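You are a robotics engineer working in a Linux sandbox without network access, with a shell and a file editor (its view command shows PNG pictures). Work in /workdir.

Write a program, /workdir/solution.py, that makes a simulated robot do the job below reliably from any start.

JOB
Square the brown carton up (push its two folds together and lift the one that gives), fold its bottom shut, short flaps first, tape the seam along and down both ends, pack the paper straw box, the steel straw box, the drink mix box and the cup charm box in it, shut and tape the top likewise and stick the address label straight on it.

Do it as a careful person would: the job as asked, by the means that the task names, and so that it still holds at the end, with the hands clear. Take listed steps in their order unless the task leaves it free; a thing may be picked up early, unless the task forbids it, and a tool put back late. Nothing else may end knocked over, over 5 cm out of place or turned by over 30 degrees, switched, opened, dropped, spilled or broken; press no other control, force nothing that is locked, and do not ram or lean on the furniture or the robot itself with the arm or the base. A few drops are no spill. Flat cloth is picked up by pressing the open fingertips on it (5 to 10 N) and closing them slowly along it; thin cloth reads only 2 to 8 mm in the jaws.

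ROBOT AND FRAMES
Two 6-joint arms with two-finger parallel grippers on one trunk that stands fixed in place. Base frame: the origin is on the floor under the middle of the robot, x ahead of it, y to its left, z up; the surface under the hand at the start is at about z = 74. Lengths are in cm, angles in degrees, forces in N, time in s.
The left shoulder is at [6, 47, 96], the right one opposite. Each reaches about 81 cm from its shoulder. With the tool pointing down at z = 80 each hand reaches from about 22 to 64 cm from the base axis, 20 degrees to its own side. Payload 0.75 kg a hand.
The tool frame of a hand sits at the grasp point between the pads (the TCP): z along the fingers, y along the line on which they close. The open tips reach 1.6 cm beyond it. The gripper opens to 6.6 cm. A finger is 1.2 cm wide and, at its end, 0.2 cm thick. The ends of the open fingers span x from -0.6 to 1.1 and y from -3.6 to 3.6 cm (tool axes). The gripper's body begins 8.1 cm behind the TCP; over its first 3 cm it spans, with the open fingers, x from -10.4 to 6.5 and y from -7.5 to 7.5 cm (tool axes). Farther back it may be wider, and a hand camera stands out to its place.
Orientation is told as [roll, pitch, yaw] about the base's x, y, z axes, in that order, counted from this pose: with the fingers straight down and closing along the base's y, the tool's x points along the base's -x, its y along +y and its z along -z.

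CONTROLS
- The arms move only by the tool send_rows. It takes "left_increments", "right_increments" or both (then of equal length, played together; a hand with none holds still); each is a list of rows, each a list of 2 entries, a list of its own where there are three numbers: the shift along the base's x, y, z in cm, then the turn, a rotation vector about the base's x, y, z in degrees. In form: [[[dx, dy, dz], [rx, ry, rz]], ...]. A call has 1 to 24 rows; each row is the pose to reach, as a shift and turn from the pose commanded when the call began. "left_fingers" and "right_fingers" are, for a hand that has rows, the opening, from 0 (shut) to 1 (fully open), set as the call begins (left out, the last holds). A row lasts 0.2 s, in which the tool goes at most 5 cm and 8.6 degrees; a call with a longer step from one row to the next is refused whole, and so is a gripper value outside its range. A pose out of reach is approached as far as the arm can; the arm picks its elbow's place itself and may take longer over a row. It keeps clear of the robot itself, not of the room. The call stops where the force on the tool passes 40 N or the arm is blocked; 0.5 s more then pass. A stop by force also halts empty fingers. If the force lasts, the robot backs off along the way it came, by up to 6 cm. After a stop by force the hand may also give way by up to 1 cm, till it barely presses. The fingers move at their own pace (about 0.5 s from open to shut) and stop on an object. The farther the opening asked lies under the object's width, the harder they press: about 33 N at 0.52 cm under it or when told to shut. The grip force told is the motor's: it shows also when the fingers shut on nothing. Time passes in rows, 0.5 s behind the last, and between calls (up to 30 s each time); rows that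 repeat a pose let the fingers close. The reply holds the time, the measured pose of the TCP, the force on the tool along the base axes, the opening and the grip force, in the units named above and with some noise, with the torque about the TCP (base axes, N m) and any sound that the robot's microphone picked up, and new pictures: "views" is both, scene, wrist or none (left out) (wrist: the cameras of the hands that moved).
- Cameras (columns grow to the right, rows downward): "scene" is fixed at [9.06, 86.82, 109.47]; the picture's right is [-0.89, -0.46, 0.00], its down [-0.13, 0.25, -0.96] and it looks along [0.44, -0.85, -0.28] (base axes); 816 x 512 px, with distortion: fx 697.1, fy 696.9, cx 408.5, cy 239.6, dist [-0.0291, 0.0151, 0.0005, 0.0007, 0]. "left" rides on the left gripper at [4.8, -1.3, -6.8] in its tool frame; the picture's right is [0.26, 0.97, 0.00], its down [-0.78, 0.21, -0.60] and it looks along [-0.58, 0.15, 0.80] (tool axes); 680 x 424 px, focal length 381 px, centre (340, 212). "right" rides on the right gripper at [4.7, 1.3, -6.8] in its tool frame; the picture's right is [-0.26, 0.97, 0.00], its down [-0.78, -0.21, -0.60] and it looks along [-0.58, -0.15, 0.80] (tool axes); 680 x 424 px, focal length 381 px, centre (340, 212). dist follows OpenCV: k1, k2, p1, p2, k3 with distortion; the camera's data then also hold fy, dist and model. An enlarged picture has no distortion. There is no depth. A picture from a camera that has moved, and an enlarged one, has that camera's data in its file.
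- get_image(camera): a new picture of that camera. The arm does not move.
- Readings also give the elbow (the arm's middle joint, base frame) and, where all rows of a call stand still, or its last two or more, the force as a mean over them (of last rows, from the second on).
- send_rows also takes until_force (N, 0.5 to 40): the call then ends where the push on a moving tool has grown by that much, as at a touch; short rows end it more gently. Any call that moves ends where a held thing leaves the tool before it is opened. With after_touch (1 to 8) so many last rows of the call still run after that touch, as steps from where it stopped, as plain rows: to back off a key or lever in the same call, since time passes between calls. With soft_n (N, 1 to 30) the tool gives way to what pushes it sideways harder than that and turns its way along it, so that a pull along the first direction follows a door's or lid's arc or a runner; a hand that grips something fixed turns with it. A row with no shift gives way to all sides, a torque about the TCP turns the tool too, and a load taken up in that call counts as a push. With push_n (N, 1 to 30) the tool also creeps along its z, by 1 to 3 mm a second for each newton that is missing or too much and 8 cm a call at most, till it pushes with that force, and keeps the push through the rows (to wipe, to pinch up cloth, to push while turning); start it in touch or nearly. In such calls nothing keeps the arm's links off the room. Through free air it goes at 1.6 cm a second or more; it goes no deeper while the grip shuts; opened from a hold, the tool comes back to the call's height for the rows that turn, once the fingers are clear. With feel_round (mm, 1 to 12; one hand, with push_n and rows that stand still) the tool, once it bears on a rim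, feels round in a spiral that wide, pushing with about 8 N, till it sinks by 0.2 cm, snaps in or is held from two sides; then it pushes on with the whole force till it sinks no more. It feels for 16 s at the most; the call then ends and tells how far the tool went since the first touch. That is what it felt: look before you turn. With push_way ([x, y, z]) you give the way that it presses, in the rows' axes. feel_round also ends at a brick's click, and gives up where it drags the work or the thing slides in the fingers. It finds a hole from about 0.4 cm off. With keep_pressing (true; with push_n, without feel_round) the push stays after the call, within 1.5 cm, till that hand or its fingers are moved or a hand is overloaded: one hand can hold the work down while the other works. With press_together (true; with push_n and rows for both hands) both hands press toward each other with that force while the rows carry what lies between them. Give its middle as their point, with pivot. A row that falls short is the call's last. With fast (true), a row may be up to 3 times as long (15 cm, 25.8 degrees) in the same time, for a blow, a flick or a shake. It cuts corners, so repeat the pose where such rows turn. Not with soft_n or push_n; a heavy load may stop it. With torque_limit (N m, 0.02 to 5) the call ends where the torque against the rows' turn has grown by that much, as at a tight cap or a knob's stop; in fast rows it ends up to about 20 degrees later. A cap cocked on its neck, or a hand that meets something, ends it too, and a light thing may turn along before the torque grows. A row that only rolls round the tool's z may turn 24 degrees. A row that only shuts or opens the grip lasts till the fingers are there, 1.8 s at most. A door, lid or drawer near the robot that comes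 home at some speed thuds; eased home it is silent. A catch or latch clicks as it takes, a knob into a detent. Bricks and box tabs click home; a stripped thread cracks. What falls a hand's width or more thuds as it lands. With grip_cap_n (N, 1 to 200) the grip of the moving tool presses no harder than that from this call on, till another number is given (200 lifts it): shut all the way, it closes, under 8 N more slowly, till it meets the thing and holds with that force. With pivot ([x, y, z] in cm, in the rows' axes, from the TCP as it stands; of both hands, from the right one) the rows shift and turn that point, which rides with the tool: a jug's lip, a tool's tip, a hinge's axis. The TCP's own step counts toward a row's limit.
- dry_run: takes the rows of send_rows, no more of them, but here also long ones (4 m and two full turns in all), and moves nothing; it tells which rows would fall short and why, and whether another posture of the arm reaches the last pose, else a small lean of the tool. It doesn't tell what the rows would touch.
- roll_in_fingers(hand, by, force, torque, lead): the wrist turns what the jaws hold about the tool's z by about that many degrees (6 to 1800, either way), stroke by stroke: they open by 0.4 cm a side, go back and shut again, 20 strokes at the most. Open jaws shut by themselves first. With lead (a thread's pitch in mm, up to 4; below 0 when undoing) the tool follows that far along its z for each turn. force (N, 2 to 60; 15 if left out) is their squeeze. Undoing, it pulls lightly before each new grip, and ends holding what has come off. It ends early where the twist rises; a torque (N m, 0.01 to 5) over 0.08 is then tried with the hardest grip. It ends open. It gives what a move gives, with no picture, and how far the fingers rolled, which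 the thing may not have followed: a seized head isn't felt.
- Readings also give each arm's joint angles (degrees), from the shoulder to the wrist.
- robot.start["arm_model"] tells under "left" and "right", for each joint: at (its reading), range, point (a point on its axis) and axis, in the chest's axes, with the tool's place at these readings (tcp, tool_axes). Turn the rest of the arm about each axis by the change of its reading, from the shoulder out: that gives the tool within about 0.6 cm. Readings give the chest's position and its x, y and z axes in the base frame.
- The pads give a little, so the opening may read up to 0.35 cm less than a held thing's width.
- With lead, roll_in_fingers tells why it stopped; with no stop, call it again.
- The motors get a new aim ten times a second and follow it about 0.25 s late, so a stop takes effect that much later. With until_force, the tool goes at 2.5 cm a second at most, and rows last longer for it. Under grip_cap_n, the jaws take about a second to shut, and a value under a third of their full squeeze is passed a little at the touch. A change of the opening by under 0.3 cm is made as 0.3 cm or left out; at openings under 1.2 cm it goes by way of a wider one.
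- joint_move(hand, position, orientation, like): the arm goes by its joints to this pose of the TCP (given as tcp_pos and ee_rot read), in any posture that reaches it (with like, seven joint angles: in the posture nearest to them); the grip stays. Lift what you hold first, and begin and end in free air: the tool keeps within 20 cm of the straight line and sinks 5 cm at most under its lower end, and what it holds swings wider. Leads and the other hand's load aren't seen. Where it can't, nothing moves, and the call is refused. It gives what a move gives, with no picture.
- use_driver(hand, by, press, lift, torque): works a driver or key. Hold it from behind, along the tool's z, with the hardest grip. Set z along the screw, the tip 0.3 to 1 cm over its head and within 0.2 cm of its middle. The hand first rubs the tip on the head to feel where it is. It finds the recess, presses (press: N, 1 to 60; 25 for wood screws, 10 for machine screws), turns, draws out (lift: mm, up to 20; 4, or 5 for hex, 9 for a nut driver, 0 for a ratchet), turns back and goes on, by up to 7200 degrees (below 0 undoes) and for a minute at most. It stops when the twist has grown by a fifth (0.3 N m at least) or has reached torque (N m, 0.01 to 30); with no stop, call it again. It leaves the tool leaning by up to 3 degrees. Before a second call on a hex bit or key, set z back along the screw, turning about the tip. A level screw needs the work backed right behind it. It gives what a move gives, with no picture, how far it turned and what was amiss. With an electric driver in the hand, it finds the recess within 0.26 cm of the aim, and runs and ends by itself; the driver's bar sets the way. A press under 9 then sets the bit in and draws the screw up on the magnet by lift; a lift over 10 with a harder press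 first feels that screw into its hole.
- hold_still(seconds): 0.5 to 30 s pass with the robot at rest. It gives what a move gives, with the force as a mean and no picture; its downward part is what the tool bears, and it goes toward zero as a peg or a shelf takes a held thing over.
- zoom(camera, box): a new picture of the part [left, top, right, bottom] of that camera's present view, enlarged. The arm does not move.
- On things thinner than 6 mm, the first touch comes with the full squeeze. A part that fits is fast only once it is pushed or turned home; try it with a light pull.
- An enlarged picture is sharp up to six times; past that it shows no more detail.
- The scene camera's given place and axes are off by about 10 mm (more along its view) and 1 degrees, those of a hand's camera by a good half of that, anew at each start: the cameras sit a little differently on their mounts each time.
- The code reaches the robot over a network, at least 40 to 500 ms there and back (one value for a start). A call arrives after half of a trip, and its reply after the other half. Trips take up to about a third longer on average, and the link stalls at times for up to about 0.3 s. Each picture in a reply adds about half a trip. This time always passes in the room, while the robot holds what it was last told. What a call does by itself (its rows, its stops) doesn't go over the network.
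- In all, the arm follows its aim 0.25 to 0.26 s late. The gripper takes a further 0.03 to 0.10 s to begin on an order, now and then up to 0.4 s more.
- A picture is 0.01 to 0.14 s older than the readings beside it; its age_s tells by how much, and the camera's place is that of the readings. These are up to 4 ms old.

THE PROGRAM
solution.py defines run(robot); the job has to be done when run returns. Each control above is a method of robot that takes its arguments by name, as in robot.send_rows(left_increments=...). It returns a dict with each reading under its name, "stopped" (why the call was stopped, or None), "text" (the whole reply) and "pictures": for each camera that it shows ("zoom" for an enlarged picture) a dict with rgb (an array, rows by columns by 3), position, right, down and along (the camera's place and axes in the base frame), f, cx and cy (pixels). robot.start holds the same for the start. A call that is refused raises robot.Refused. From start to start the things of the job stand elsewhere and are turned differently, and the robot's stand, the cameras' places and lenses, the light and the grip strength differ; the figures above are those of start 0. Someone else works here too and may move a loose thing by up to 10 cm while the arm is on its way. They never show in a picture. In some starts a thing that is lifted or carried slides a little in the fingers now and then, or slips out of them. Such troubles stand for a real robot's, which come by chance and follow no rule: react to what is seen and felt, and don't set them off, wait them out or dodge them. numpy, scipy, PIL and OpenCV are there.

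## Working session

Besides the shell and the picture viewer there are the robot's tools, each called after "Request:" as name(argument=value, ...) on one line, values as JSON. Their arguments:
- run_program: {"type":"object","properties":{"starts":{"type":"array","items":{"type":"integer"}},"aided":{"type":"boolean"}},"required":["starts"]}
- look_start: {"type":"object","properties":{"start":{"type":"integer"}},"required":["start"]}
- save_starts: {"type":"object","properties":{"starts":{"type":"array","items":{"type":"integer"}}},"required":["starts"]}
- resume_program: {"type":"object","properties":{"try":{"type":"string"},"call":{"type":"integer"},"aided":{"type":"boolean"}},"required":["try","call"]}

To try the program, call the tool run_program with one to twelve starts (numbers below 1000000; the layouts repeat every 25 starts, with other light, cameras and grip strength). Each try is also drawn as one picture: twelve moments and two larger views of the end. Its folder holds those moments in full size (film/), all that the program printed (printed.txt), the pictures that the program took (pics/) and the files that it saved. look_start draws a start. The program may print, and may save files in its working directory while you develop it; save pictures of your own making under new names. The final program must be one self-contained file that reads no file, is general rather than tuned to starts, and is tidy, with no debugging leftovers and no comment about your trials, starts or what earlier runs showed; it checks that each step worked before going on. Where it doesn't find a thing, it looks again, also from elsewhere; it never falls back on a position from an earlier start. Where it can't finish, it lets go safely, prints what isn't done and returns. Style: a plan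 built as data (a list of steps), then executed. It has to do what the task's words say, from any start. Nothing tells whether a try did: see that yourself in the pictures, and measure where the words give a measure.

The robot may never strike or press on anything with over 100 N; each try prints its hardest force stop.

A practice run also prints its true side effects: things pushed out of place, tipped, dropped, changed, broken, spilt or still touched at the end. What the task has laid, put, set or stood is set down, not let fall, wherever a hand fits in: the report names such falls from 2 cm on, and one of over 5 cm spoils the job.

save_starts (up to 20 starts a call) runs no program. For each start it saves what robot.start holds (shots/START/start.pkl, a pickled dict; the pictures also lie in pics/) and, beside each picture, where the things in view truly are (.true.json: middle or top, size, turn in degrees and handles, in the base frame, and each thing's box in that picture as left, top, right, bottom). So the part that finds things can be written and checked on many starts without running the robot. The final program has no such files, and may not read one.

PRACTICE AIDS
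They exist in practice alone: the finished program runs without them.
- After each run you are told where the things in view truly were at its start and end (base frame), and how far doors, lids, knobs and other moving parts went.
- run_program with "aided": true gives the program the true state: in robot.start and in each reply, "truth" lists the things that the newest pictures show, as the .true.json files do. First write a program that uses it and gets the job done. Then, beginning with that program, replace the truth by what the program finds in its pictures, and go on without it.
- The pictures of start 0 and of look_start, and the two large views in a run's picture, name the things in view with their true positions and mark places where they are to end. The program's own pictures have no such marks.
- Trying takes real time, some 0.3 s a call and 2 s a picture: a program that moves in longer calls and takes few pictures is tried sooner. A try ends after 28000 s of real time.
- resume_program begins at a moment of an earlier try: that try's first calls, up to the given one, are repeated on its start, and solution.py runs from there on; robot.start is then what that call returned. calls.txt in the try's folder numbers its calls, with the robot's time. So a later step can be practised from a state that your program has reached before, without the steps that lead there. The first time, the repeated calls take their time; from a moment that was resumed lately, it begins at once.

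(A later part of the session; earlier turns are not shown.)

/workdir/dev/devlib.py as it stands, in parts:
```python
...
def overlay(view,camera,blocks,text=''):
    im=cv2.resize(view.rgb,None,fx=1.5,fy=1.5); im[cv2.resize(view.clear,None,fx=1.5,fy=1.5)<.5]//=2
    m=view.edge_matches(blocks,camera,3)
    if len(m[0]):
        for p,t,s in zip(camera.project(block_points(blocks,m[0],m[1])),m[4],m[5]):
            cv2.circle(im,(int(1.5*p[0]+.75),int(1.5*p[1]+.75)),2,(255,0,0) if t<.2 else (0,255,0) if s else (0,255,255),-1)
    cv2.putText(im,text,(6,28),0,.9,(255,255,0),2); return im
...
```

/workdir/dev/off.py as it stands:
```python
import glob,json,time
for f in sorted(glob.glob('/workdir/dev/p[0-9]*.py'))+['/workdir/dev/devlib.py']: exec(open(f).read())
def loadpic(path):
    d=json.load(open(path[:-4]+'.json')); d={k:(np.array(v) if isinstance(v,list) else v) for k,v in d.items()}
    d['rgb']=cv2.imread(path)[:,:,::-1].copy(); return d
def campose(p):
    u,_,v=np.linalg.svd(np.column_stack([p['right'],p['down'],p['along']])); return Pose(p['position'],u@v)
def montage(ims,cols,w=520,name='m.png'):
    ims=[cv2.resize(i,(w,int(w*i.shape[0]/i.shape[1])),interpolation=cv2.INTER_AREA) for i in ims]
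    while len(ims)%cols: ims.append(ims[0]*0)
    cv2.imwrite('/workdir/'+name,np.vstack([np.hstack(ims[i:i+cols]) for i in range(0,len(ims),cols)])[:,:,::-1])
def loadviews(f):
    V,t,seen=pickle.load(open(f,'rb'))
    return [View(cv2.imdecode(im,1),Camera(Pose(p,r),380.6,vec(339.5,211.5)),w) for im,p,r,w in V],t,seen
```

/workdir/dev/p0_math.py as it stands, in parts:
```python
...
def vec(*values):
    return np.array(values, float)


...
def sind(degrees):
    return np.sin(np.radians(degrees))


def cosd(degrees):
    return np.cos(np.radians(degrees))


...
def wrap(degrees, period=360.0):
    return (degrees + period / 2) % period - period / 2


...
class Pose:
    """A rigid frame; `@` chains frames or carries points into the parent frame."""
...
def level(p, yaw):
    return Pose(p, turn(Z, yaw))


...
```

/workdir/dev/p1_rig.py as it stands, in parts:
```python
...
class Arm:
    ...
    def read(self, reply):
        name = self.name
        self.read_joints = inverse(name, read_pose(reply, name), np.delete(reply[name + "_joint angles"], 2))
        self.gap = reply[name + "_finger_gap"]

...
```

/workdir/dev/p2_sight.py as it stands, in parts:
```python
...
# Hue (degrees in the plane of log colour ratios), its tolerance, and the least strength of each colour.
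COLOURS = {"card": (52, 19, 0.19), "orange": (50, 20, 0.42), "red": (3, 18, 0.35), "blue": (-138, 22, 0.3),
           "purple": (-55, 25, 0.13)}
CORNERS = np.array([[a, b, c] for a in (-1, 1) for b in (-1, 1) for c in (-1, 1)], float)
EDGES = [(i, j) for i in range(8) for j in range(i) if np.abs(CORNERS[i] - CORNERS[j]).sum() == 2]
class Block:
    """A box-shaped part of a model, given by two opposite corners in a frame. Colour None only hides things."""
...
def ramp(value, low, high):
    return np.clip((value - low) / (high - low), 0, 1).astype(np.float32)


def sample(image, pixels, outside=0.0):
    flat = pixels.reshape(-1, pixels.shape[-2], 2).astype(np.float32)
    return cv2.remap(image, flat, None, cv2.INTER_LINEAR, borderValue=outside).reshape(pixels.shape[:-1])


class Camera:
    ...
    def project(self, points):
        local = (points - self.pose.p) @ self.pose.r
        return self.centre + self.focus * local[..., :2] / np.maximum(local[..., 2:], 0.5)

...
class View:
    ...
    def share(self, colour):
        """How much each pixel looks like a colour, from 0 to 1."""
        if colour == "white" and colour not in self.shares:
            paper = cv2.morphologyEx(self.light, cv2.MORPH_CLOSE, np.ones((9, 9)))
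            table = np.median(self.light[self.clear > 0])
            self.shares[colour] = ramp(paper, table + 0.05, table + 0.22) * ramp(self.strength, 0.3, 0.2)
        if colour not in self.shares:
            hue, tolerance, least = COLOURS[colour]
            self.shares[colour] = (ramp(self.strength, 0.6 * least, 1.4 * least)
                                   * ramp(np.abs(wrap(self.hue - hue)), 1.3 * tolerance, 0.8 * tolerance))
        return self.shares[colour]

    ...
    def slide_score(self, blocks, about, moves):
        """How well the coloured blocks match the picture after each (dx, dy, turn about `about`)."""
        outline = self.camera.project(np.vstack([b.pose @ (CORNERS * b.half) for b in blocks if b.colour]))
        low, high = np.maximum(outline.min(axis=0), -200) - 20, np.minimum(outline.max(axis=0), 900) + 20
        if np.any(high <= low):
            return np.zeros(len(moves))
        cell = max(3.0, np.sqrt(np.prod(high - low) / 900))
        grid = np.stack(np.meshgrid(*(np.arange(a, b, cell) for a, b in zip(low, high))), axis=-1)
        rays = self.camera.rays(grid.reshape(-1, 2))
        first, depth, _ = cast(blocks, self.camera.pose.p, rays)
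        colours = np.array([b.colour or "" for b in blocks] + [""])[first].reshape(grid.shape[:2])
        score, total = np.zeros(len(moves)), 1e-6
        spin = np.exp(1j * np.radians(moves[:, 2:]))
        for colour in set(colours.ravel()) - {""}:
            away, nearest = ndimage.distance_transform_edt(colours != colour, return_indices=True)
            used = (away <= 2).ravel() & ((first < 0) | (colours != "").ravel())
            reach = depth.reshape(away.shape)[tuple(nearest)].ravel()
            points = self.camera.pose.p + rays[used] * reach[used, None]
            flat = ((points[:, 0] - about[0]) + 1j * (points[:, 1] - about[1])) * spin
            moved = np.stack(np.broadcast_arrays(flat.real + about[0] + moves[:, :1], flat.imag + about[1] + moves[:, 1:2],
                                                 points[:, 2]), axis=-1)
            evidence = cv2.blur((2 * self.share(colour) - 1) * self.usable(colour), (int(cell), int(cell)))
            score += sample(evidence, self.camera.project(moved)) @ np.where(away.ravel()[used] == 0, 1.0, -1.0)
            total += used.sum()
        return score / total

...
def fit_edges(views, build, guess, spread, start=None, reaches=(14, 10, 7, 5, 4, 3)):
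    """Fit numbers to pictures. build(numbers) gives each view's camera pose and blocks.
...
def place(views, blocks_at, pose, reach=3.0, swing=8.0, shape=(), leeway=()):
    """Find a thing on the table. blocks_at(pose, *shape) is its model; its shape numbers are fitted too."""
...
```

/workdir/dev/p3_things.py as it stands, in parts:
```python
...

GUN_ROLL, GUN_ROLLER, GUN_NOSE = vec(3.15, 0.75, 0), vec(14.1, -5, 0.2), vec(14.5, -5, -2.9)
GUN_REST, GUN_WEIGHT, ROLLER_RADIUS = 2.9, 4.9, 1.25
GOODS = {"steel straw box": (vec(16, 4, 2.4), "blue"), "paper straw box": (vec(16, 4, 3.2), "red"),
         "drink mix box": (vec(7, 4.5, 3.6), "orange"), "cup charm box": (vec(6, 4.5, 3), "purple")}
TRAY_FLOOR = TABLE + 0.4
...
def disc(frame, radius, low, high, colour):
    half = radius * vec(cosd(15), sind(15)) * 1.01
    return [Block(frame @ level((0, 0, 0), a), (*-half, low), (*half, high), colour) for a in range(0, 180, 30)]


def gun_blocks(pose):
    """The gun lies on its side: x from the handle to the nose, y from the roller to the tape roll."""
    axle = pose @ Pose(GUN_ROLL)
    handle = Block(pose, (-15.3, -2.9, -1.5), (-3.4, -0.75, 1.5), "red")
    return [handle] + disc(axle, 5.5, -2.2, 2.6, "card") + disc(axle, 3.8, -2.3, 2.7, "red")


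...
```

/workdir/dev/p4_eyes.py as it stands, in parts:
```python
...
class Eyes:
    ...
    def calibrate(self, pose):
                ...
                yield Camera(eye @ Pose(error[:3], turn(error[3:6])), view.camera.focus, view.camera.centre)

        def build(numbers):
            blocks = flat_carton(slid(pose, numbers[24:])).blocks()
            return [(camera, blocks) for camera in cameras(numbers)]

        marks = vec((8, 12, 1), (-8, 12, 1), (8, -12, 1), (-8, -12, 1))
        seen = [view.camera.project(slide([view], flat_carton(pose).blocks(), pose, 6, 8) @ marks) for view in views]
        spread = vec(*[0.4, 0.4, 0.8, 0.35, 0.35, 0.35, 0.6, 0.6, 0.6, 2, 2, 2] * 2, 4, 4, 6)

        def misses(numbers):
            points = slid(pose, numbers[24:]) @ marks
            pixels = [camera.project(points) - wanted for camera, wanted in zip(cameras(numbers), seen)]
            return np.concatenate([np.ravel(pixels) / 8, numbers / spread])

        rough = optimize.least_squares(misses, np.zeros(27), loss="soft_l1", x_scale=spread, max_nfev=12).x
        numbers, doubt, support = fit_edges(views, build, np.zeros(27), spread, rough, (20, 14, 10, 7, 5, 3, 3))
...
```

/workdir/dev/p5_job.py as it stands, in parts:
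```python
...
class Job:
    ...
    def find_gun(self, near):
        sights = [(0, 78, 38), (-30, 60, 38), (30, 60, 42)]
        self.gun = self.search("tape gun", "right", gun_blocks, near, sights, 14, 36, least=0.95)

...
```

```bash
cd /workdir && for e in 22 23 24 26; do echo "=== e$e"; cat dev/e$e.py; done; ls runs/054_*/*.pkl
```

```text
=== e22
def run(robot):
    b=begin(robot); c=b.carton; ex,ey,_=c.pose.r.T
    take_gun(b,-7.7); assert b.hold.r[2,2]>-.1
    def G(x,z,lam,y=0): return gun_at(c.pose@vec(x,y,-z),-ex,lam)@b.hold
    W=10.86+1.25; TOP=4.98+1.25
    def holder(z,ln=33,y=6.5): return at_tip(c.pose@vec(y,0,-4.98-z),lean(-ex,ln))
    g=gun_at(vec(38,-32,92),unit(vec(-.4,-1,0)),15)@b.hold; print(ik('right',g))
    b.move(right=[b.right.goal+vec(-4,0,6),g],spin=5,rest=1); rehold(b,'show')
    b.swing(left=[holder(8),holder(0)],gaps=dict(left=6.6)); b.settle('left')
    b.move(left=[holder(.3),Push(holder(.3),-12*Z)],step=1.5,rest=1); st(b,'held',['left']); c=see(b,'held',45); ex,ey,_=c.pose.r.T
    look=c.pose@vec(-3,0,-6)
    b.move(right=[G(-15,TOP+6,35),G(-1,TOP+3,25)],spin=5,rest=1); b.settle('right'); rehold(b,'near')
    b.move(right=G(0,TOP+1.5,25),rest=1); b.settle('right'); gsee(b,'near',look)
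    R=b.hold.inv()@ROLLER_
    b.move(right=[G(0,TOP,25),Push(G(0,TOP-.5,25),-8*Z,R)],step=.5,rest=1); gsee(b,'press',look)
    b.move(right=Push(G(-8,TOP-.5,25),-8*Z,R),step=.5,rest=1); gsee(b,'rolled',look)
    b.move(right=[G(-8,TOP+1.5,25),G(-13,TOP+10,40),G(-25,TOP+8,50)],step=1.5,rest=1)
    b.move(left=[holder(.3),holder(5)],step=1.5,rest=1); c=see(b,'off',45)
    push=lambda y,up=0: at_tip(vec(38.5,y,84+up),lean(-Y,42))
    y0=c.pose.p[1]+10.86
    b.move(left=[push(y0+4,12),push(y0+2)],rest=2); b.settle('left')
    b.move(left=push(-18+10.86),step=1,rest=2); c=see(b,'pushed',45); ex,ey,_=c.pose.r.T
    b.move(left=[push(-18+14),push(-18+14,14)],rest=2,gaps=dict(left=0))
    d=-ex*sind(25)+ey*cosd(25)
    holder=lambda z: at_tip(c.pose@vec(5,-5.5,-4.98-z),lean(d,47)@turn(Z,30))
    b.swing(left=[holder(5),holder(0)]); b.settle('left')
    b.move(left=[holder(.7),Push(holder(.7),-16*Z)],step=1,rest=1); st(b,'held',['left'])
    b.move(right=[G(-5,TOP+4,40),G(W+1,TOP+1.5,20),G(W+2,1,12)],step=2,spin=4,rest=1); b.settle('right'); rehold(b,'near')
    b.move(right=G(W+1,1,10),rest=1); b.settle('right'); gsee(b,'near',c.pose@vec(8,0,-5),30)
    ck(b,'wall')
    g=G(W,1,10)
    for phi in (0,3,6,9,12):
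        p=Push(g.turned(turn(g.r[:,1]*0+(g@b.hold.inv()).r[:,2],-phi),g.p),-ex*phi/3,R); print(ik('right',p),c.pose.inv()@(p@R))
        b.move(right=p,step=.5,spin=1.5,rest=1); gsee(b,phi,c.pose@vec(8,0,-5),30)
=== e23
def run(robot):
    b=begin(robot); c=b.carton; ex,ey,_=c.pose.r.T
    top=c.pose@vec(0,0,-4.98)
    def at(x,z,psi,lam,F,off=0):
        n=ex*cosd(psi)+Z*sind(psi)
        return rolling(b,gun_at(top+x*ex+z*Z+(1.25+off)*n,-ex,lam),-F*n)
    def go(*w):
        g=at(*w); b.move(right=g,step=.6,spin=2,rest=1)
        o=zoom_at(b,c.pose@vec(w[0],0,-8),40); t=gun_true(o,b.right.pose@b.hold.inv(),b.right.pose.r[:,1]); r=c.pose.inv()@(t@ROLLER_)
        print(w,'m%.0f'%ik('right',g)[1],'true',r.round(1),'lam %.0f'%atand(t.r[2,1],-t.r[2,0]),'tilt %.1f'%(57*t.r[2,2]),'steer %.1f'%(57*t.r[:,2]@ex),'tq',b.right.torque[0],carton_true(o,c).pose.p.round(1))
    E=10.86
    b.move(left=Push(b.left.goal,-23*Z),rest=1)
    go(E,-4.3,0,10,0,1); rehold(b); go(E,-4.3,0,10,0,.5)
    for w in [(E,-4.3,0,9,6),(E,-2.3,0,10,6),(E,-.7,0,12,6),(E,0,45,15,5),(10,0,90,18,7),(7,0,90,22,7),(4,0,90,25,7),(4,0,90,25,0,.5)]: go(*w)
    rehold(b)
    for w in [(4,0,90,25,0,.5),(4,0,90,25,7),(0,0,90,30,7),(-3,0,90,35,7),(-3,0,90,35,0,.5)]: go(*w)
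    rehold(b)
    for w in [(-3,0,90,35,0,.5),(-3,0,90,35,7),(-7,0,90,40,7),(-10,0,90,40,7),(-10,0,90,40,0,1),(-E,0,135,55,0,1.5),(-E,-1.8,180,62,0,1)]: go(*w)
    for w in [(-E,-1.5,180,62,6),(-E,-3.5,180,62,6),(-E,-5.5,180,62,6),(-E,-5.5,180,62,0,1)]: go(*w)
    ck(b,'down')
    for k in range(3,12,2):
        b.move(right=at(-E,-5.5+k*.7,180,50,0,1+k*.7),step=1,rest=1); print(k)
        if 'snap' in b.reply['text']: break
    b.move(right=at(-E,8,180,40,0,10),step=2)
    b.move(left=[b.left.goal+0*Z,b.left.goal+vec(-3,12,8)],step=2,rest=1); see(b,'end',35)
    ck(b,'taped')
=== e24
def run(robot):
    b=begin(robot); c=b.carton
    put_gun(b); ck(b,'gunback')
    P=c.pose; ex=P.r[:,0]
    goal=Pose([40,-6,TABLE+5.1],np.column_stack([Y,-X,Z]))
    def hand(h,Q,roll,d,F=0):
        s=1 if h=='left' else -1
        tilt=np.interp(roll,[0,60,120,180],[15,15,0,-28])
        n=s*Q.r[:,0]; up=Q.r[:,2]*-1
        axes=aim(-n*cosd(tilt)-up*sind(tilt),CAM*up)
        return Push(at_tip(Q@vec(s*(10.86+d),0,0.5),axes),-n*F)
    def path(sense):
        out=[]
        for k in range(13):
            r=15*k; out.append((Pose((P.p*(1-k/12)+goal.p*k/12)*vec(1,1,0)+Z*92,turn(Z,(wrap(90-atand(ex[1],ex[0])))*k/12)@turn(ex,sense*r)@P.r),r))
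        return out
    best=None
    for CAM in (1,-1):
        for sense in (1,-1):
            m=[ik(h,[hand(h,Q,r,0) for Q,r in path(sense)]) for h in HANDS]
            print(CAM,sense,m,[min(abs(ik(h,hand(h,Q,r,0))[0][4]) for Q,r in path(sense)) for h in HANDS])
            if best is None or min(m[0][1],m[1][1])>best[0]: best=(min(m[0][1],m[1][1]),CAM,sense)
    _,CAM,sense=best; W=path(sense)
    both=lambda Q,r,d,F=0:{h:hand(h,Q,r,d,F) for h in HANDS}
    b.swing(**{h:[hand(h,P,0,4)+14*Z]+[hand(h,Q,r,0) for Q,r in W] for h in HANDS},gaps=dict(left=6.6,right=6.6))
    b.move(**both(P,0,2),rest=1); b.settle(*HANDS)
    b.move(**both(P,0,0),step=1); b.move(**both(P,0,0,10),rest=2); st(b,'held'); see(b,'held')
    b.move(**both(W[0][0],0,0,10),step=1.5,rest=1); st(b,'up'); see(b,'up',prior=c.moved(W[0][0]))
    for part in (W[1:7],W[7:]):
        b.move(**{h:[hand(h,Q,r,0,10) for Q,r in part] for h in HANDS},spin=6,rest=1); st(b,'rolled'); see(b,'rolled',prior=c.moved(part[-1][0]))
    b.move(**both(goal-.3*Z,180,0,10),step=1.2,rest=1); st(b,'down'); see(b,'down',prior=c.moved(goal))
    b.move(**both(goal,180,0),rest=1); b.move(**both(goal,180,4),step=1.5); b.move(**both(goal+16*Z,180,6)); see(b,'free')
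    ck(b,'over')
=== e26
def run(robot):
    j=begin(robot); t=time.process_time()
    j.calibrate(); c=carton_true(DEV['truth'],j.carton); print('carton err',j.carton.pose.p-c.pose.p,j.carton.pose.yaw-c.pose.yaw)
    try: j.survey()
    except Trouble as e: print(e)
    middle=j.carton.pose.p; j.rig.travel(right=PARK['right'])
    for name, (size, _) in GOODS.items(): j.goods[name] = level((middle[0], middle[1] + 40, TRAY_FLOOR + size[2] / 2), 0)
    j.find_goods(list(GOODS)); print('cpu',time.process_time()-t)
runs/054_start1/v0003_flat.pkl
runs/054_start1/v0046_label.pkl
runs/054_start1/v0048_tape.pkl
runs/054_start1/v0050_tape.pkl
runs/054_start1/v0052_tape.pkl
runs/054_start1/v0055_cup.pkl
runs/054_start1/v0055_drink.pkl
runs/054_start1/v0055_paper.pkl
runs/054_start1/v0055_steel.pkl
runs/054_start1/v0057_steel.pkl
runs/054_start1/v0059_steel.pkl
runs/054_start1/v0061_steel.pkl
runs/054_start15/v0003_flat.pkl
runs/054_start15/v0043_label.pkl
runs/054_start15/v0045_tape.pkl
runs/054_start15/v0047_tape.pkl
runs/054_start15/v0049_tape.pkl
runs/054_start15/v0052_cup.pkl
runs/054_start15/v0052_drink.pkl
runs/054_start15/v0052_paper.pkl
runs/054_start15/v0052_steel.pkl
runs/054_start15/v0054_paper.pkl
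runs/054_start15/v0054_steel.pkl
runs/054_start15/v0056_paper.pkl
runs/054_start15/v0056_steel.pkl
runs/054_start15/v0058_steel.pkl
runs/054_start4/v0003_flat.pkl
runs/054_start4/v0046_label.pkl
runs/054_start4/v0048_tape.pkl
runs/054_start4/v0050_tape.pkl
runs/054_start4/v0052_tape.pkl
runs/054_start4/v0055_cup.pkl
runs/054_start4/v0055_drink.pkl
runs/054_start4/v0055_paper.pkl
runs/054_start4/v0055_steel.pkl
runs/054_start4/v0057_cup.pkl
runs/054_start4/v0057_steel.pkl
runs/054_start4/v0059_steel.pkl
runs/054_start4/v0061_steel.pkl
```

```bash
cd /workdir && cat > dev/g1.py <<'E'
exec(open('/workdir/dev/off.py').read())
ims=[]
for f in ['runs/054_start1/v0055_steel.pkl','runs/054_start15/v0052_steel.pkl','runs/054_start4/v0055_steel.pkl']:
    V,t,seen=loadviews(f); v=V[0]
    ims.append(v.rgb)
    m=np.dstack([v.share('red'),v.share('purple'),v.share('blue')])*200+50*v.clear[...,None]
    ims.append(m.astype(np.uint8))
    print([ (k,t[k]['centre'],t[k]['yaw']) for k in GOODS if k in t])
montage(ims,2,680)
E
python3 dev/g1.py
```

```text
[('steel straw box', [52.3, 37.6, 75.6], 5.0), ('paper straw box', [51.7, 44.8, 76.0], 5.0), ('drink mix box', [58.1, 30.7, 76.2], 5.0), ('cup charm box', [47.7, 29.8, 75.9], 5.0)]
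[('steel straw box', [51.3, 28.0, 75.6], 10.0), ('paper straw box', [50.1, 35.1, 76.0], 10.0), ('drink mix box', [57.7, 21.6, 76.2], 10.0), ('cup charm box', [47.5, 19.9, 75.9], 10.0)]
[('steel straw box', [52.2, 28.6, 75.6], -2.0), ('paper straw box', [52.4, 35.8, 76.0], -2.0), ('drink mix box', [57.1, 21.1, 76.2], -2.0), ('cup charm box', [46.7, 21.4, 75.9], -2.0)]
```

View /workdir/m.png

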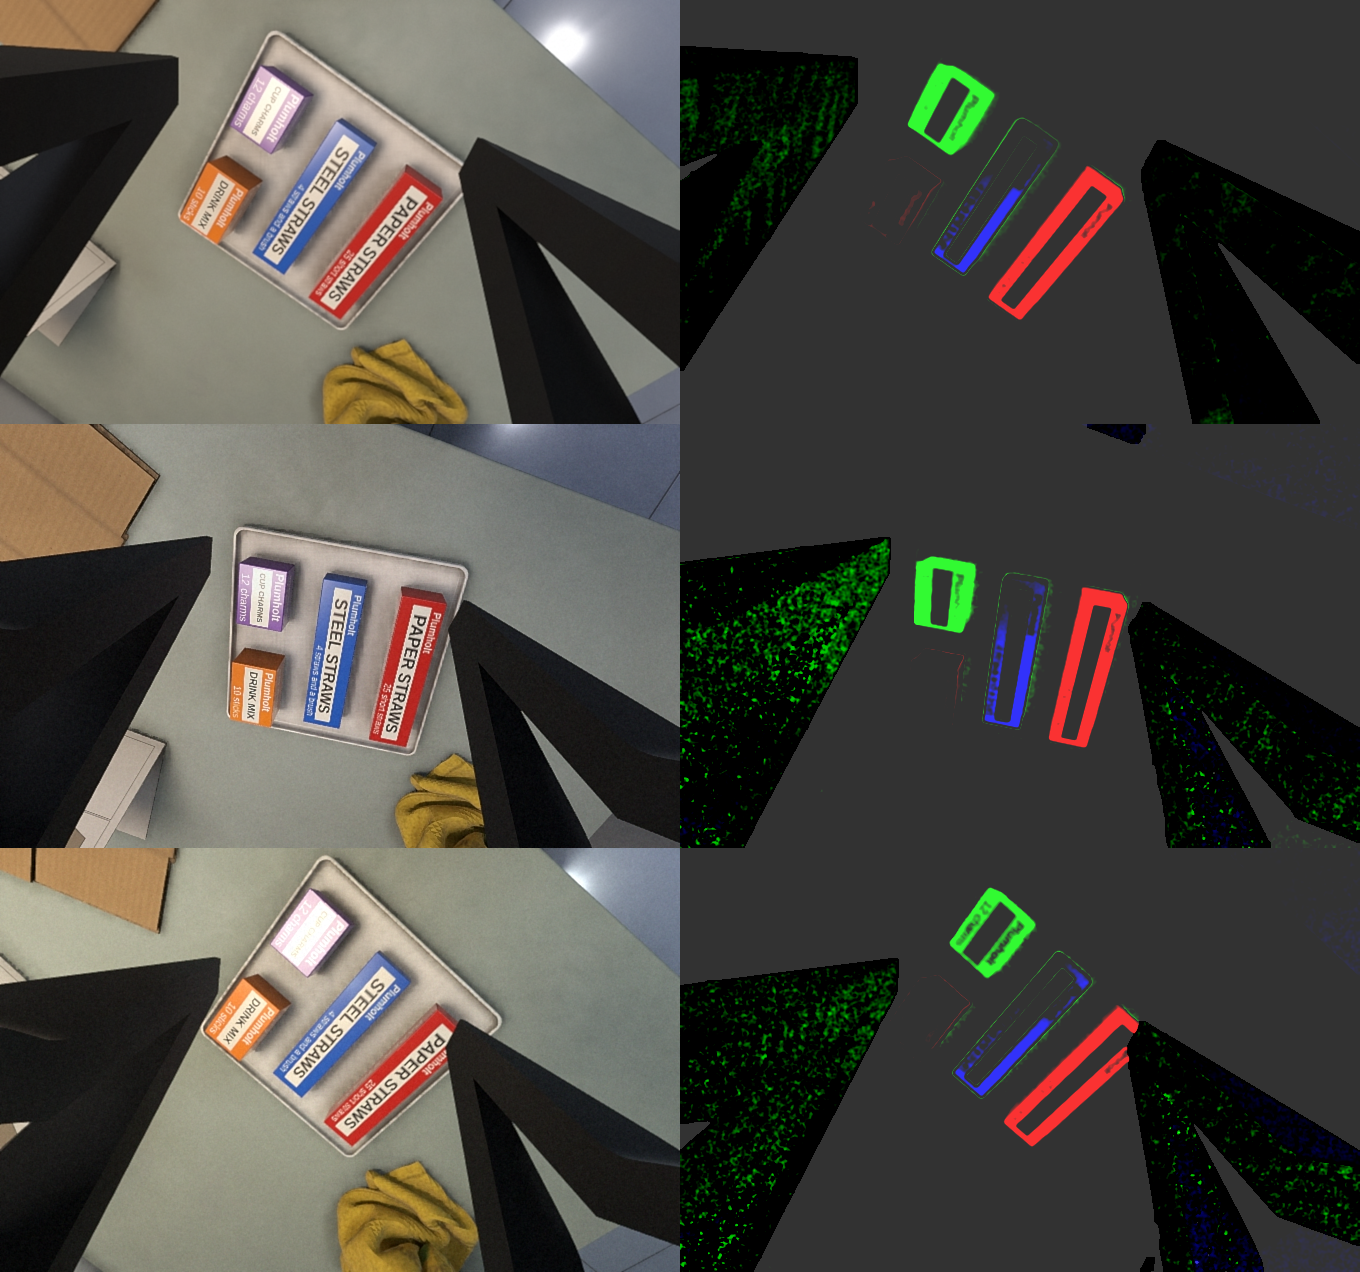

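```bash
cd /workdir && cat > dev/g2.py <<'E'
exec(open('/workdir/dev/off.py').read())
for f in sorted(glob.glob('runs/054_start*/v*_steel.pkl'))[::2]:
    V,t,seen=loadviews(f); v=V[0]; s=f[5:25]
    for k,(size,col) in GOODS.items():
        P=level(t[k]['centre'],t[k]['yaw'])
        pts=np.array([[a,b*(size[1]/2-.25),size[2]/2] for a in np.linspace(-.4,.4,15)*size[0] for b in (-1,1)])
        px=v.camera.project(P@pts).round().astype(int).clip(0,[679,423])
        h=v.hue[px[:,1],px[:,0]]; st_=v.strength[px[:,1],px[:,0]]
        s+=f" | {col} {np.percentile(h,[15,85]).round()} {np.percentile(st_,[15,85]).round(2)}"
    print(s)
E
python3 dev/g2.py
```

```text
054_start1/v0055_ste | blue [-127. -104.] [0.37 0.88] | red [1. 2.] [0.8  1.33] | orange [40. 50.] [0.61 0.88] | purple [-58. -56.] [0.23 0.34]
054_start1/v0059_ste | blue [-129. -116.] [0.62 0.9 ] | red [-0.  2.] [0.76 1.27] | orange [40. 60.] [0.59 1.16] | purple [-60. -59.] [0.53 0.91]
054_start15/v0052_st | blue [-129. -112.] [0.48 0.9 ] | red [1. 2.] [0.83 1.39] | orange [44. 54.] [0.51 0.93] | purple [-60. -57.] [0.23 0.45]
054_start15/v0056_st | blue [-133. -114.] [0.55 0.99] | red [-0.  2.] [0.79 1.4 ] | orange [43. 57.] [0.45 0.93] | purple [-60. -58.] [0.51 0.92]
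054_start4/v0055_ste | blue [-126. -104.] [0.4  0.86] | red [1. 3.] [0.84 1.3 ] | orange [40. 46.] [0.52 0.71] | purple [-64. -53.] [0.16 0.21]
054_start4/v0059_ste | blue [-131. -114.] [0.59 0.96] | red [1. 3.] [0.74 1.24] | orange [41. 55.] [0.59 0.95] | purple [-61. -58.] [0.44 0.84]
```

```bash
cd /workdir && python3 - <<'E'
import re
p='dev/p2_sight.py'; s=open(p).read()
s=s.replace('"blue": (-138, 22, 0.3),\n           "purple": (-55, 25, 0.13)}','"blue": (-120, 24, 0.28),\n           "purple": (-58, 22, 0.12)}')
old=s[s.index("            self.shares[colour] = (ramp(self.strength, 0.6"):s.index("        return self.shares[colour]")]
new='''            share = (ramp(self.strength, 0.6 * least, 1.4 * least)
                     * ramp(np.abs(wrap(self.hue - hue)), 1.3 * tolerance, 0.8 * tolerance))
            if colour != "card":
                solid = cv2.morphologyEx(share * self.clear, cv2.MORPH_OPEN, np.ones((3, 3)))
                share = np.maximum(share, cv2.morphologyEx(solid, cv2.MORPH_CLOSE, OVER_PRINT))
            self.shares[colour] = share
'''
s=s.replace(old,new)
s=s.replace("CORNERS = np","OVER_PRINT = cv2.getStructuringElement(cv2.MORPH_ELLIPSE, (31, 31))  # bridges the printing on a box\nCORNERS = np",1)
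open(p,'w').write(s)
E
cat > dev/g3.py <<'E'
exec(open('/workdir/dev/off.py').read())
for f in sorted(glob.glob('runs/054_start*/v*_steel.pkl')):
    V,t,seen=loadviews(f); v=V[0]; s=f[5:22]; t0=time.time()
    mid=np.mean([t[k]['centre'] for k in GOODS],axis=0)+vec(-5,5,0)
    for k,(size,col) in GOODS.items():
        pose,_,sup=place([v],partial(goods_blocks,k),level((mid[0],mid[1],TRAY_FLOOR+size[2]/2),0),18,36)
        s+=f" | {sup:.2f} {(pose.p-t[k]['centre']).round(1)[:2]} {pose.yaw-t[k]['yaw']:.0f}"
    print(s,round(time.time()-t0,1))
E
python3 dev/g3.py
```

```text
054_start1/v0055_ | 0.90 [-0.2  0.1] 0 | 0.89 [-0.2  0.1] 0 | 0.61 [ 0.1 -0.1] -2 | 0.60 [-0.1 -0.1] -0 0.6
054_start1/v0057_ | 0.84 [-0.1  0.1] 1 | 0.82 [-0.1  0.1] 0 | 0.56 [0.2 0. ] 1 | 0.62 [ 0.1 -0.2] 0 0.6
054_start1/v0059_ | 0.47 [-0.2  0.7] 1 | 0.94 [-0.1  0.2] 0 | 0.75 [-0.1 -0. ] 1 | 0.62 [-0.   0.1] -0 0.5
054_start1/v0061_ | 0.93 [-0.1  0.1] 0 | 0.91 [-0.2  0.1] 0 | 0.71 [-0.1  0.1] 0 | 0.60 [-0.1 -0.3] 1 0.7
054_start15/v0052 | 0.93 [-0.1  0.1] 0 | 0.90 [-0.2  0.2] 0 | 0.63 [ 0. -0.] 1 | 0.71 [-0.  -0.4] 2 0.5
054_start15/v0054 | 0.84 [-0.  -0.1] 1 | 0.73 [-0.1 -0. ] 1 | 0.75 [ 0.3 -0.1] 1 | 0.59 [ 0.1 -0.4] -6 0.5
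054_start15/v0056 | 0.63 [-0.1  0.1] 1 | 0.94 [-0.2  0.3] 1 | 0.82 [0.  0.1] -0 | 0.62 [-0.2 -0. ] 0 0.6
054_start15/v0058 | 0.90 [0.1 0.1] 0 | 0.90 [-0.   0.1] 0 | 0.81 [0.2 0.1] 1 | 0.70 [ 0.1 -0.3] -3 0.6
054_start4/v0055_ | 0.88 [0.2 0.1] 0 | 0.81 [0.2 0.1] -0 | 0.69 [0.4 0. ] 0 | 0.78 [0.4 0. ] 0 0.5
054_start4/v0057_ | 0.29 [ 6.2 -0.9] 1 | 0.39 [ 3.  -0.1] 0 | 0.55 [0.5 0. ] 2 | 0.82 [ 0.4 -0. ] 1 0.5
054_start4/v0059_ | 0.49 [0.5 0.9] 0 | 0.92 [0.4 0.2] 1 | 0.62 [0.6 0. ] -0 | 0.56 [0.5 0.3] 5 0.5
054_start4/v0061_ | 0.93 [0.3 0.1] 0 | 0.90 [0.5 0.1] 0 | 0.64 [ 0.6 -0. ] 2 | 0.69 [ 0.5 -0.1] 1 0.5
```

```bash
cd /workdir && cat > dev/g4.py <<'E'
exec(open('/workdir/dev/off.py').read())
fs=sorted(glob.glob('runs/054_start*/v*_tape.pkl')); D=[loadviews(f) for f in fs]
def gb(pose,n):
    axle = pose @ Pose((n[0],n[1],0))
    handle = Block(pose, (n[2], n[3], n[4]), (n[5], n[6], n[7]), "red")
    return [handle] + disc(axle, n[8], n[9], n[10], "card") + disc(axle, n[11], n[9]-.1, n[12], "red")
g0=vec(3.15,.75,-15.3,-2.9,-1.5,-3.4,-.75,1.5,5.5,-2.2,2.6,3.8,2.7)
# per start shift from label error
sh={'1':vec(-.1,.1,0),'15':vec(-.05,.1,0),'4':vec(.5,.1,0)}
Ps=[]
for f,(V,t,s) in zip(fs,D):
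    g=t['red tape gun']; Ps.append(level(g['centre'],g['yaw'])+sh[f.split('start')[1].split('/')[0]])
def build(n): return [(d[0][0].camera,gb(P,n)) for d,P in zip(D,Ps)]
n,dd,sup=fit_edges([d[0][0] for d in D],build,g0,np.ones(13)*.5); print(n,dd,sup)
montage([overlay(d[0][0],*b) for d,b in zip(D,build(n))][::2],2,700)
for d,P in zip(D,Ps):
    for nn in (g0,n):
        p,_,s=place(d[0],lambda q:gb(q,nn),P+vec(3,-2,0),14,36); print((p.p-P.p).round(1),round(p.yaw-P.yaw,1),round(s,2),end=' | ')
    print()
E
python3 dev/g4.py
```

```text
[  3.76   1.09 -15.05  -2.65  -1.75  -2.12  -0.68   1.59   5.42  -2.13   2.65   3.8    2.7 ] [0.06 0.03 0.07 0.04 0.19 0.1  0.04 0.1  0.03 0.2  0.11 0.5  0.5 ] 0.6051428782664741
[0.7 0.2 0. ] 0.7 0.74 | [ 0.1 -0.   0. ] 0.4 0.67 | 
[0.7 0.2 0. ] 1.4 0.6 | [ 0.1 -0.1  0. ] 0.7 0.7 | 
[0.8 0.2 0. ] 1.2 0.72 | [0.1 0.  0. ] 0.3 0.77 | 
[0.5 0.4 0. ] 0.2 0.76 | [ 1.9 -2.   0. ] 43.2 0.53 | 
[0.5 0.4 0. ] 0.9 0.75 | [-0.1  0.1  0. ] 0.2 0.81 | 
[0.5 0.4 0. ] 0.4 0.75 | [-0.1  0.1  0. ] -0.6 0.78 | 
[ 1.4 -2.1  0. ] 42.6 0.56 | [-0.1 -0.2  0. ] -0.1 0.62 | 
[ 0.4 -0.1  0. ] 1.5 0.61 | [-0.2 -0.2  0. ] 0.8 0.71 | 
[ 0.4 -0.1  0. ] 1.2 0.69 | [-0.2 -0.2  0. ] 0.4 0.75 | 
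```

View /workdir/m.png

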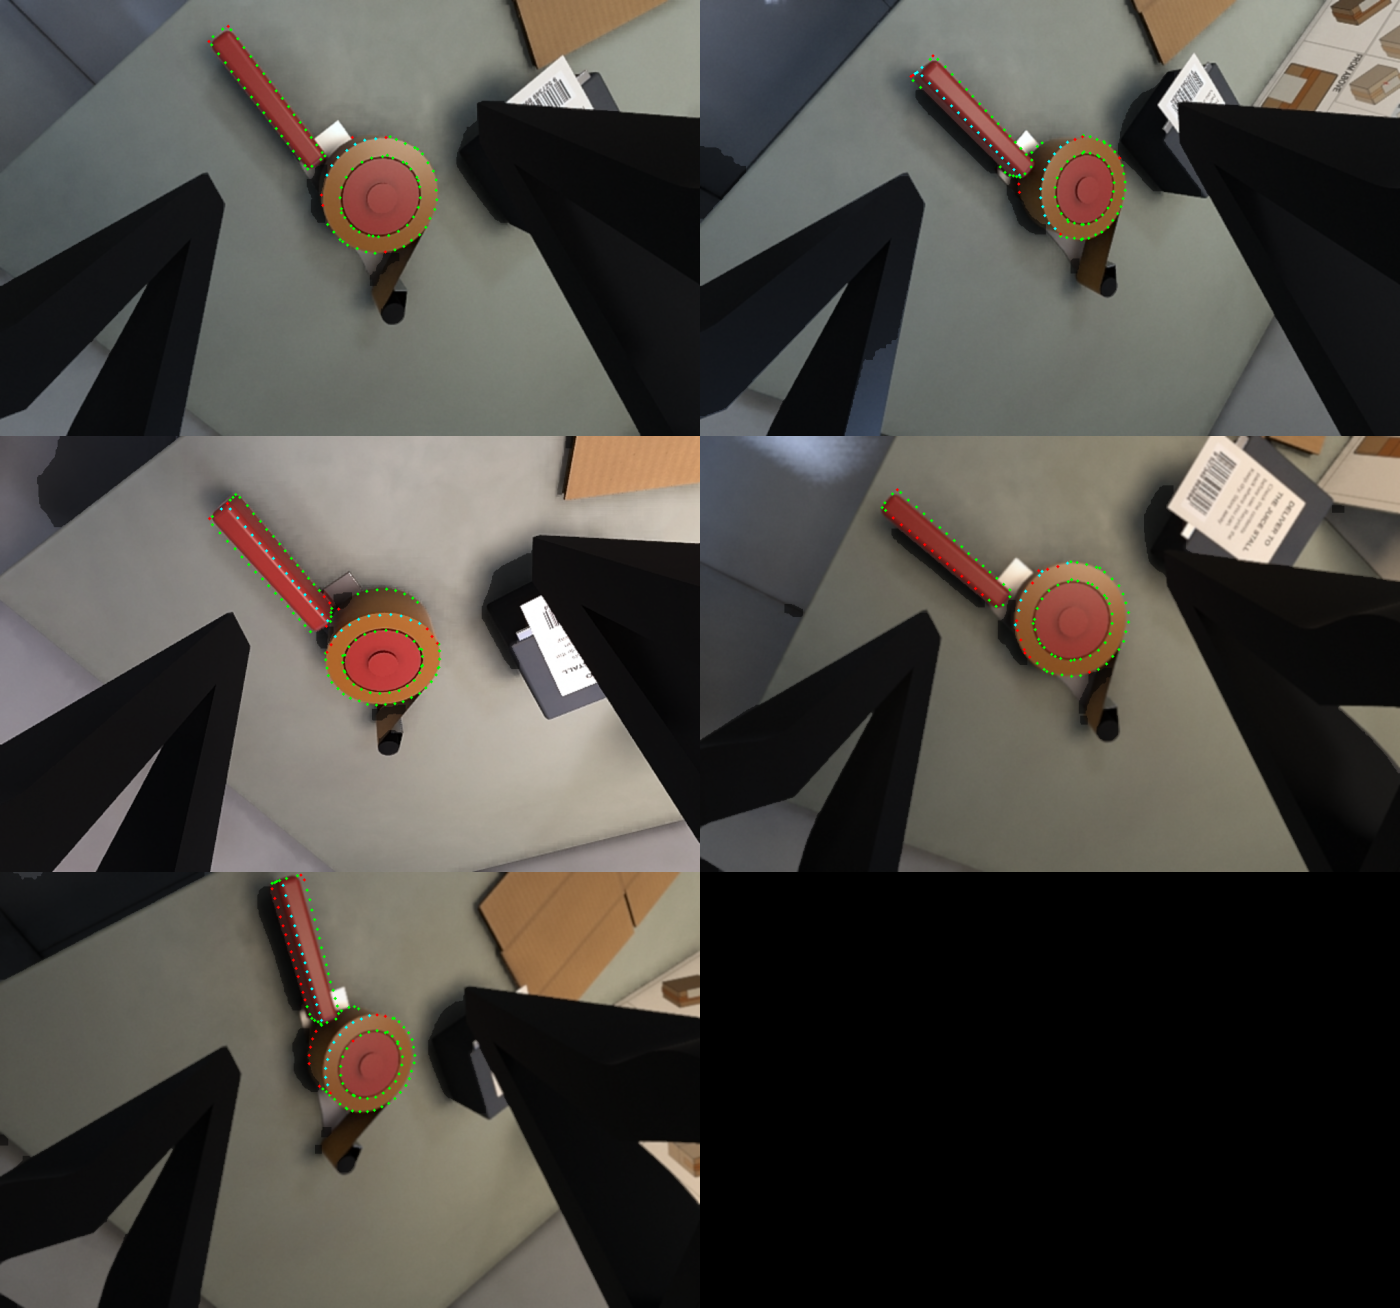

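```bash
cd /workdir && python3 - <<'E'
p='dev/p2_sight.py'; s=open(p).read()
s=s.replace('''            score += sample(evidence, self.camera.project(moved)) @ np.where(away.ravel()[used] == 0, 1.0, -1.0)
            total += used.sum()''','''            inside = away.ravel()[used] == 0
            weights = np.where(inside, 1.0, -min(1.0, 0.6 * inside.sum() / max(1, (~inside).sum())))
            score += sample(evidence, self.camera.project(moved)) @ weights
            total += used.sum()''')
open(p,'w').write(s)
p='dev/p3_things.py'; s=open(p).read()
s=s.replace("vec(3.15, 0.75, 0)","vec(3.76, 1.09, 0)").replace("(-15.3, -2.9, -1.5), (-3.4, -0.75, 1.5)","(-15.05, -2.7, -1.6), (-2.1, -0.68, 1.6)").replace("disc(axle, 5.5, -2.2, 2.6,","disc(axle, 5.42, -2.15, 2.65,").replace("disc(axle, 3.8, -2.3, 2.7,","disc(axle, 3.8, -2.25, 2.75,")
open(p,'w').write(s)
p='dev/p5_job.py'; s=open(p).read(); s=s.replace(", least=0.95)",")"); open(p,'w').write(s)
p='dev/p4_eyes.py'; s=open(p).read(); s=s.replace("0.6, 0.6, 0.6, 2, 2, 2]","1, 1, 1, 2.5, 2.5, 2.5]"); open(p,'w').write(s)
E
cat > dev/g4.py <<'E'
exec(open('/workdir/dev/off.py').read())
fs=sorted(glob.glob('runs/054_start*/v*_tape.pkl')); D=[loadviews(f) for f in fs]; ims=[]
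for f,(V,t,s) in zip(fs,D):
    g=t['red tape gun']; P=level(g['centre'],g['yaw'])
    for off in (vec(3,-2,0),vec(-5,4,0)):
        p,_,s=place(V,gun_blocks,level(P.p+off,0),14,36); print((p.p-P.p).round(1),round(p.yaw-P.yaw,1),round(s,2),end=' | ')
    print()
    v=V[0]; c=v.camera.project(p@vec(12.5,-3.5,1)); im=v.rgb.astype(np.float32); im=(255*(im/255)**.55).astype(np.uint8)
    M=np.array([[5,0,250-5*c[0]],[0,5,250-5*c[1]]]); im=cv2.warpAffine(im,M,(500,500),flags=cv2.INTER_CUBIC)
    for z,col in ((2.75,(0,255,0)),(-2.35,(0,0,255))):
        for a in range(0,360,20):
            q=5*(v.camera.project(p@vec(14.1+1.25*cosd(a),-5+1.25*sind(a),z))-c)+250; cv2.circle(im,(int(q[0]),int(q[1])),2,col,-1)
    ims.append(im)
montage(ims,5,300)
E
python3 dev/g4.py; python3 dev/g3.py
```

```text
[0.  0.1 0. ] 0.2 0.76 | [0.  0.1 0. ] 0.3 0.76 | 
[-0.  0.  0.] 0.6 0.65 | [-0.  0.  0.] 0.6 0.65 | 
[0.  0.1 0. ] 0.4 0.77 | [0.  0.1 0. ] 0.4 0.77 | 
[-0.2  0.2  0. ] -0.5 0.74 | [-0.2  0.2  0. ] -0.5 0.74 | 
[-0.1  0.2  0. ] 0.1 0.78 | [-0.1  0.2  0. ] 0.1 0.79 | 
[-0.2  0.2  0. ] -0.6 0.78 | [-0.2  0.2  0. ] -0.6 0.78 | 
[ 0.4 -0.1  0. ] -0.1 0.63 | [ 0.4 -0.1  0. ] -0.1 0.63 | 
[ 0.3 -0.1  0. ] 0.4 0.72 | [ 0.3 -0.1  0. ] 0.5 0.72 | 
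[ 0.3 -0.1  0. ] 0.5 0.74 | [ 0.3 -0.1  0. ] 0.5 0.74 | 
054_start1/v0055_ | 0.90 [-0.2  0.1] 0 | 0.89 [-0.2  0.1] 0 | 0.61 [ 0.1 -0.1] -2 | 0.60 [-0.1 -0.1] -0 0.6
054_start1/v0057_ | 0.84 [-0.1  0.1] 1 | 0.82 [-0.1  0.1] 0 | 0.56 [0.2 0. ] 1 | 0.62 [ 0.1 -0.2] 0 0.8
054_start1/v0059_ | 0.47 [-0.2  0.7] 1 | 0.94 [-0.1  0.2] 0 | 0.75 [-0.1 -0. ] 1 | 0.62 [-0.   0.1] -0 0.5
054_start1/v0061_ | 0.93 [-0.1  0.1] 0 | 0.91 [-0.2  0.1] 0 | 0.71 [-0.1  0.1] 0 | 0.60 [-0.1 -0.3] 1 0.7
054_start15/v0052 | 0.93 [-0.1  0.1] 0 | 0.90 [-0.2  0.2] 0 | 0.63 [ 0. -0.] 1 | 0.71 [-0.  -0.4] 2 0.6
054_start15/v0054 | 0.84 [-0.  -0.1] 1 | 0.73 [-0.1 -0. ] 1 | 0.75 [ 0.3 -0.1] 1 | 0.59 [ 0.1 -0.4] -6 0.5
054_start15/v0056 | 0.63 [-0.1  0.1] 1 | 0.94 [-0.2  0.3] 1 | 0.82 [0.  0.1] -0 | 0.62 [-0.2 -0. ] 0 0.7
054_start15/v0058 | 0.90 [0.1 0.1] 0 | 0.90 [-0.   0.1] 0 | 0.81 [0.2 0.1] 1 | 0.70 [ 0.1 -0.3] -3 0.6
054_start4/v0055_ | 0.88 [0.2 0.1] 0 | 0.81 [0.2 0.1] -0 | 0.69 [0.4 0. ] 0 | 0.78 [0.4 0. ] 0 0.7
054_start4/v0057_ | 0.29 [ 6.2 -0.9] 1 | 0.39 [ 3.  -0.1] 0 | 0.55 [0.5 0. ] 2 | 0.82 [ 0.4 -0. ] 1 0.7
054_start4/v0059_ | 0.49 [0.5 0.9] 0 | 0.92 [0.4 0.2] 1 | 0.62 [0.6 0. ] -0 | 0.56 [0.5 0.3] 5 0.7
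054_start4/v0061_ | 0.93 [0.3 0.1] 0 | 0.90 [0.5 0.1] 0 | 0.64 [ 0.6 -0. ] 2 | 0.69 [ 0.5 -0.1] 1 0.6
```

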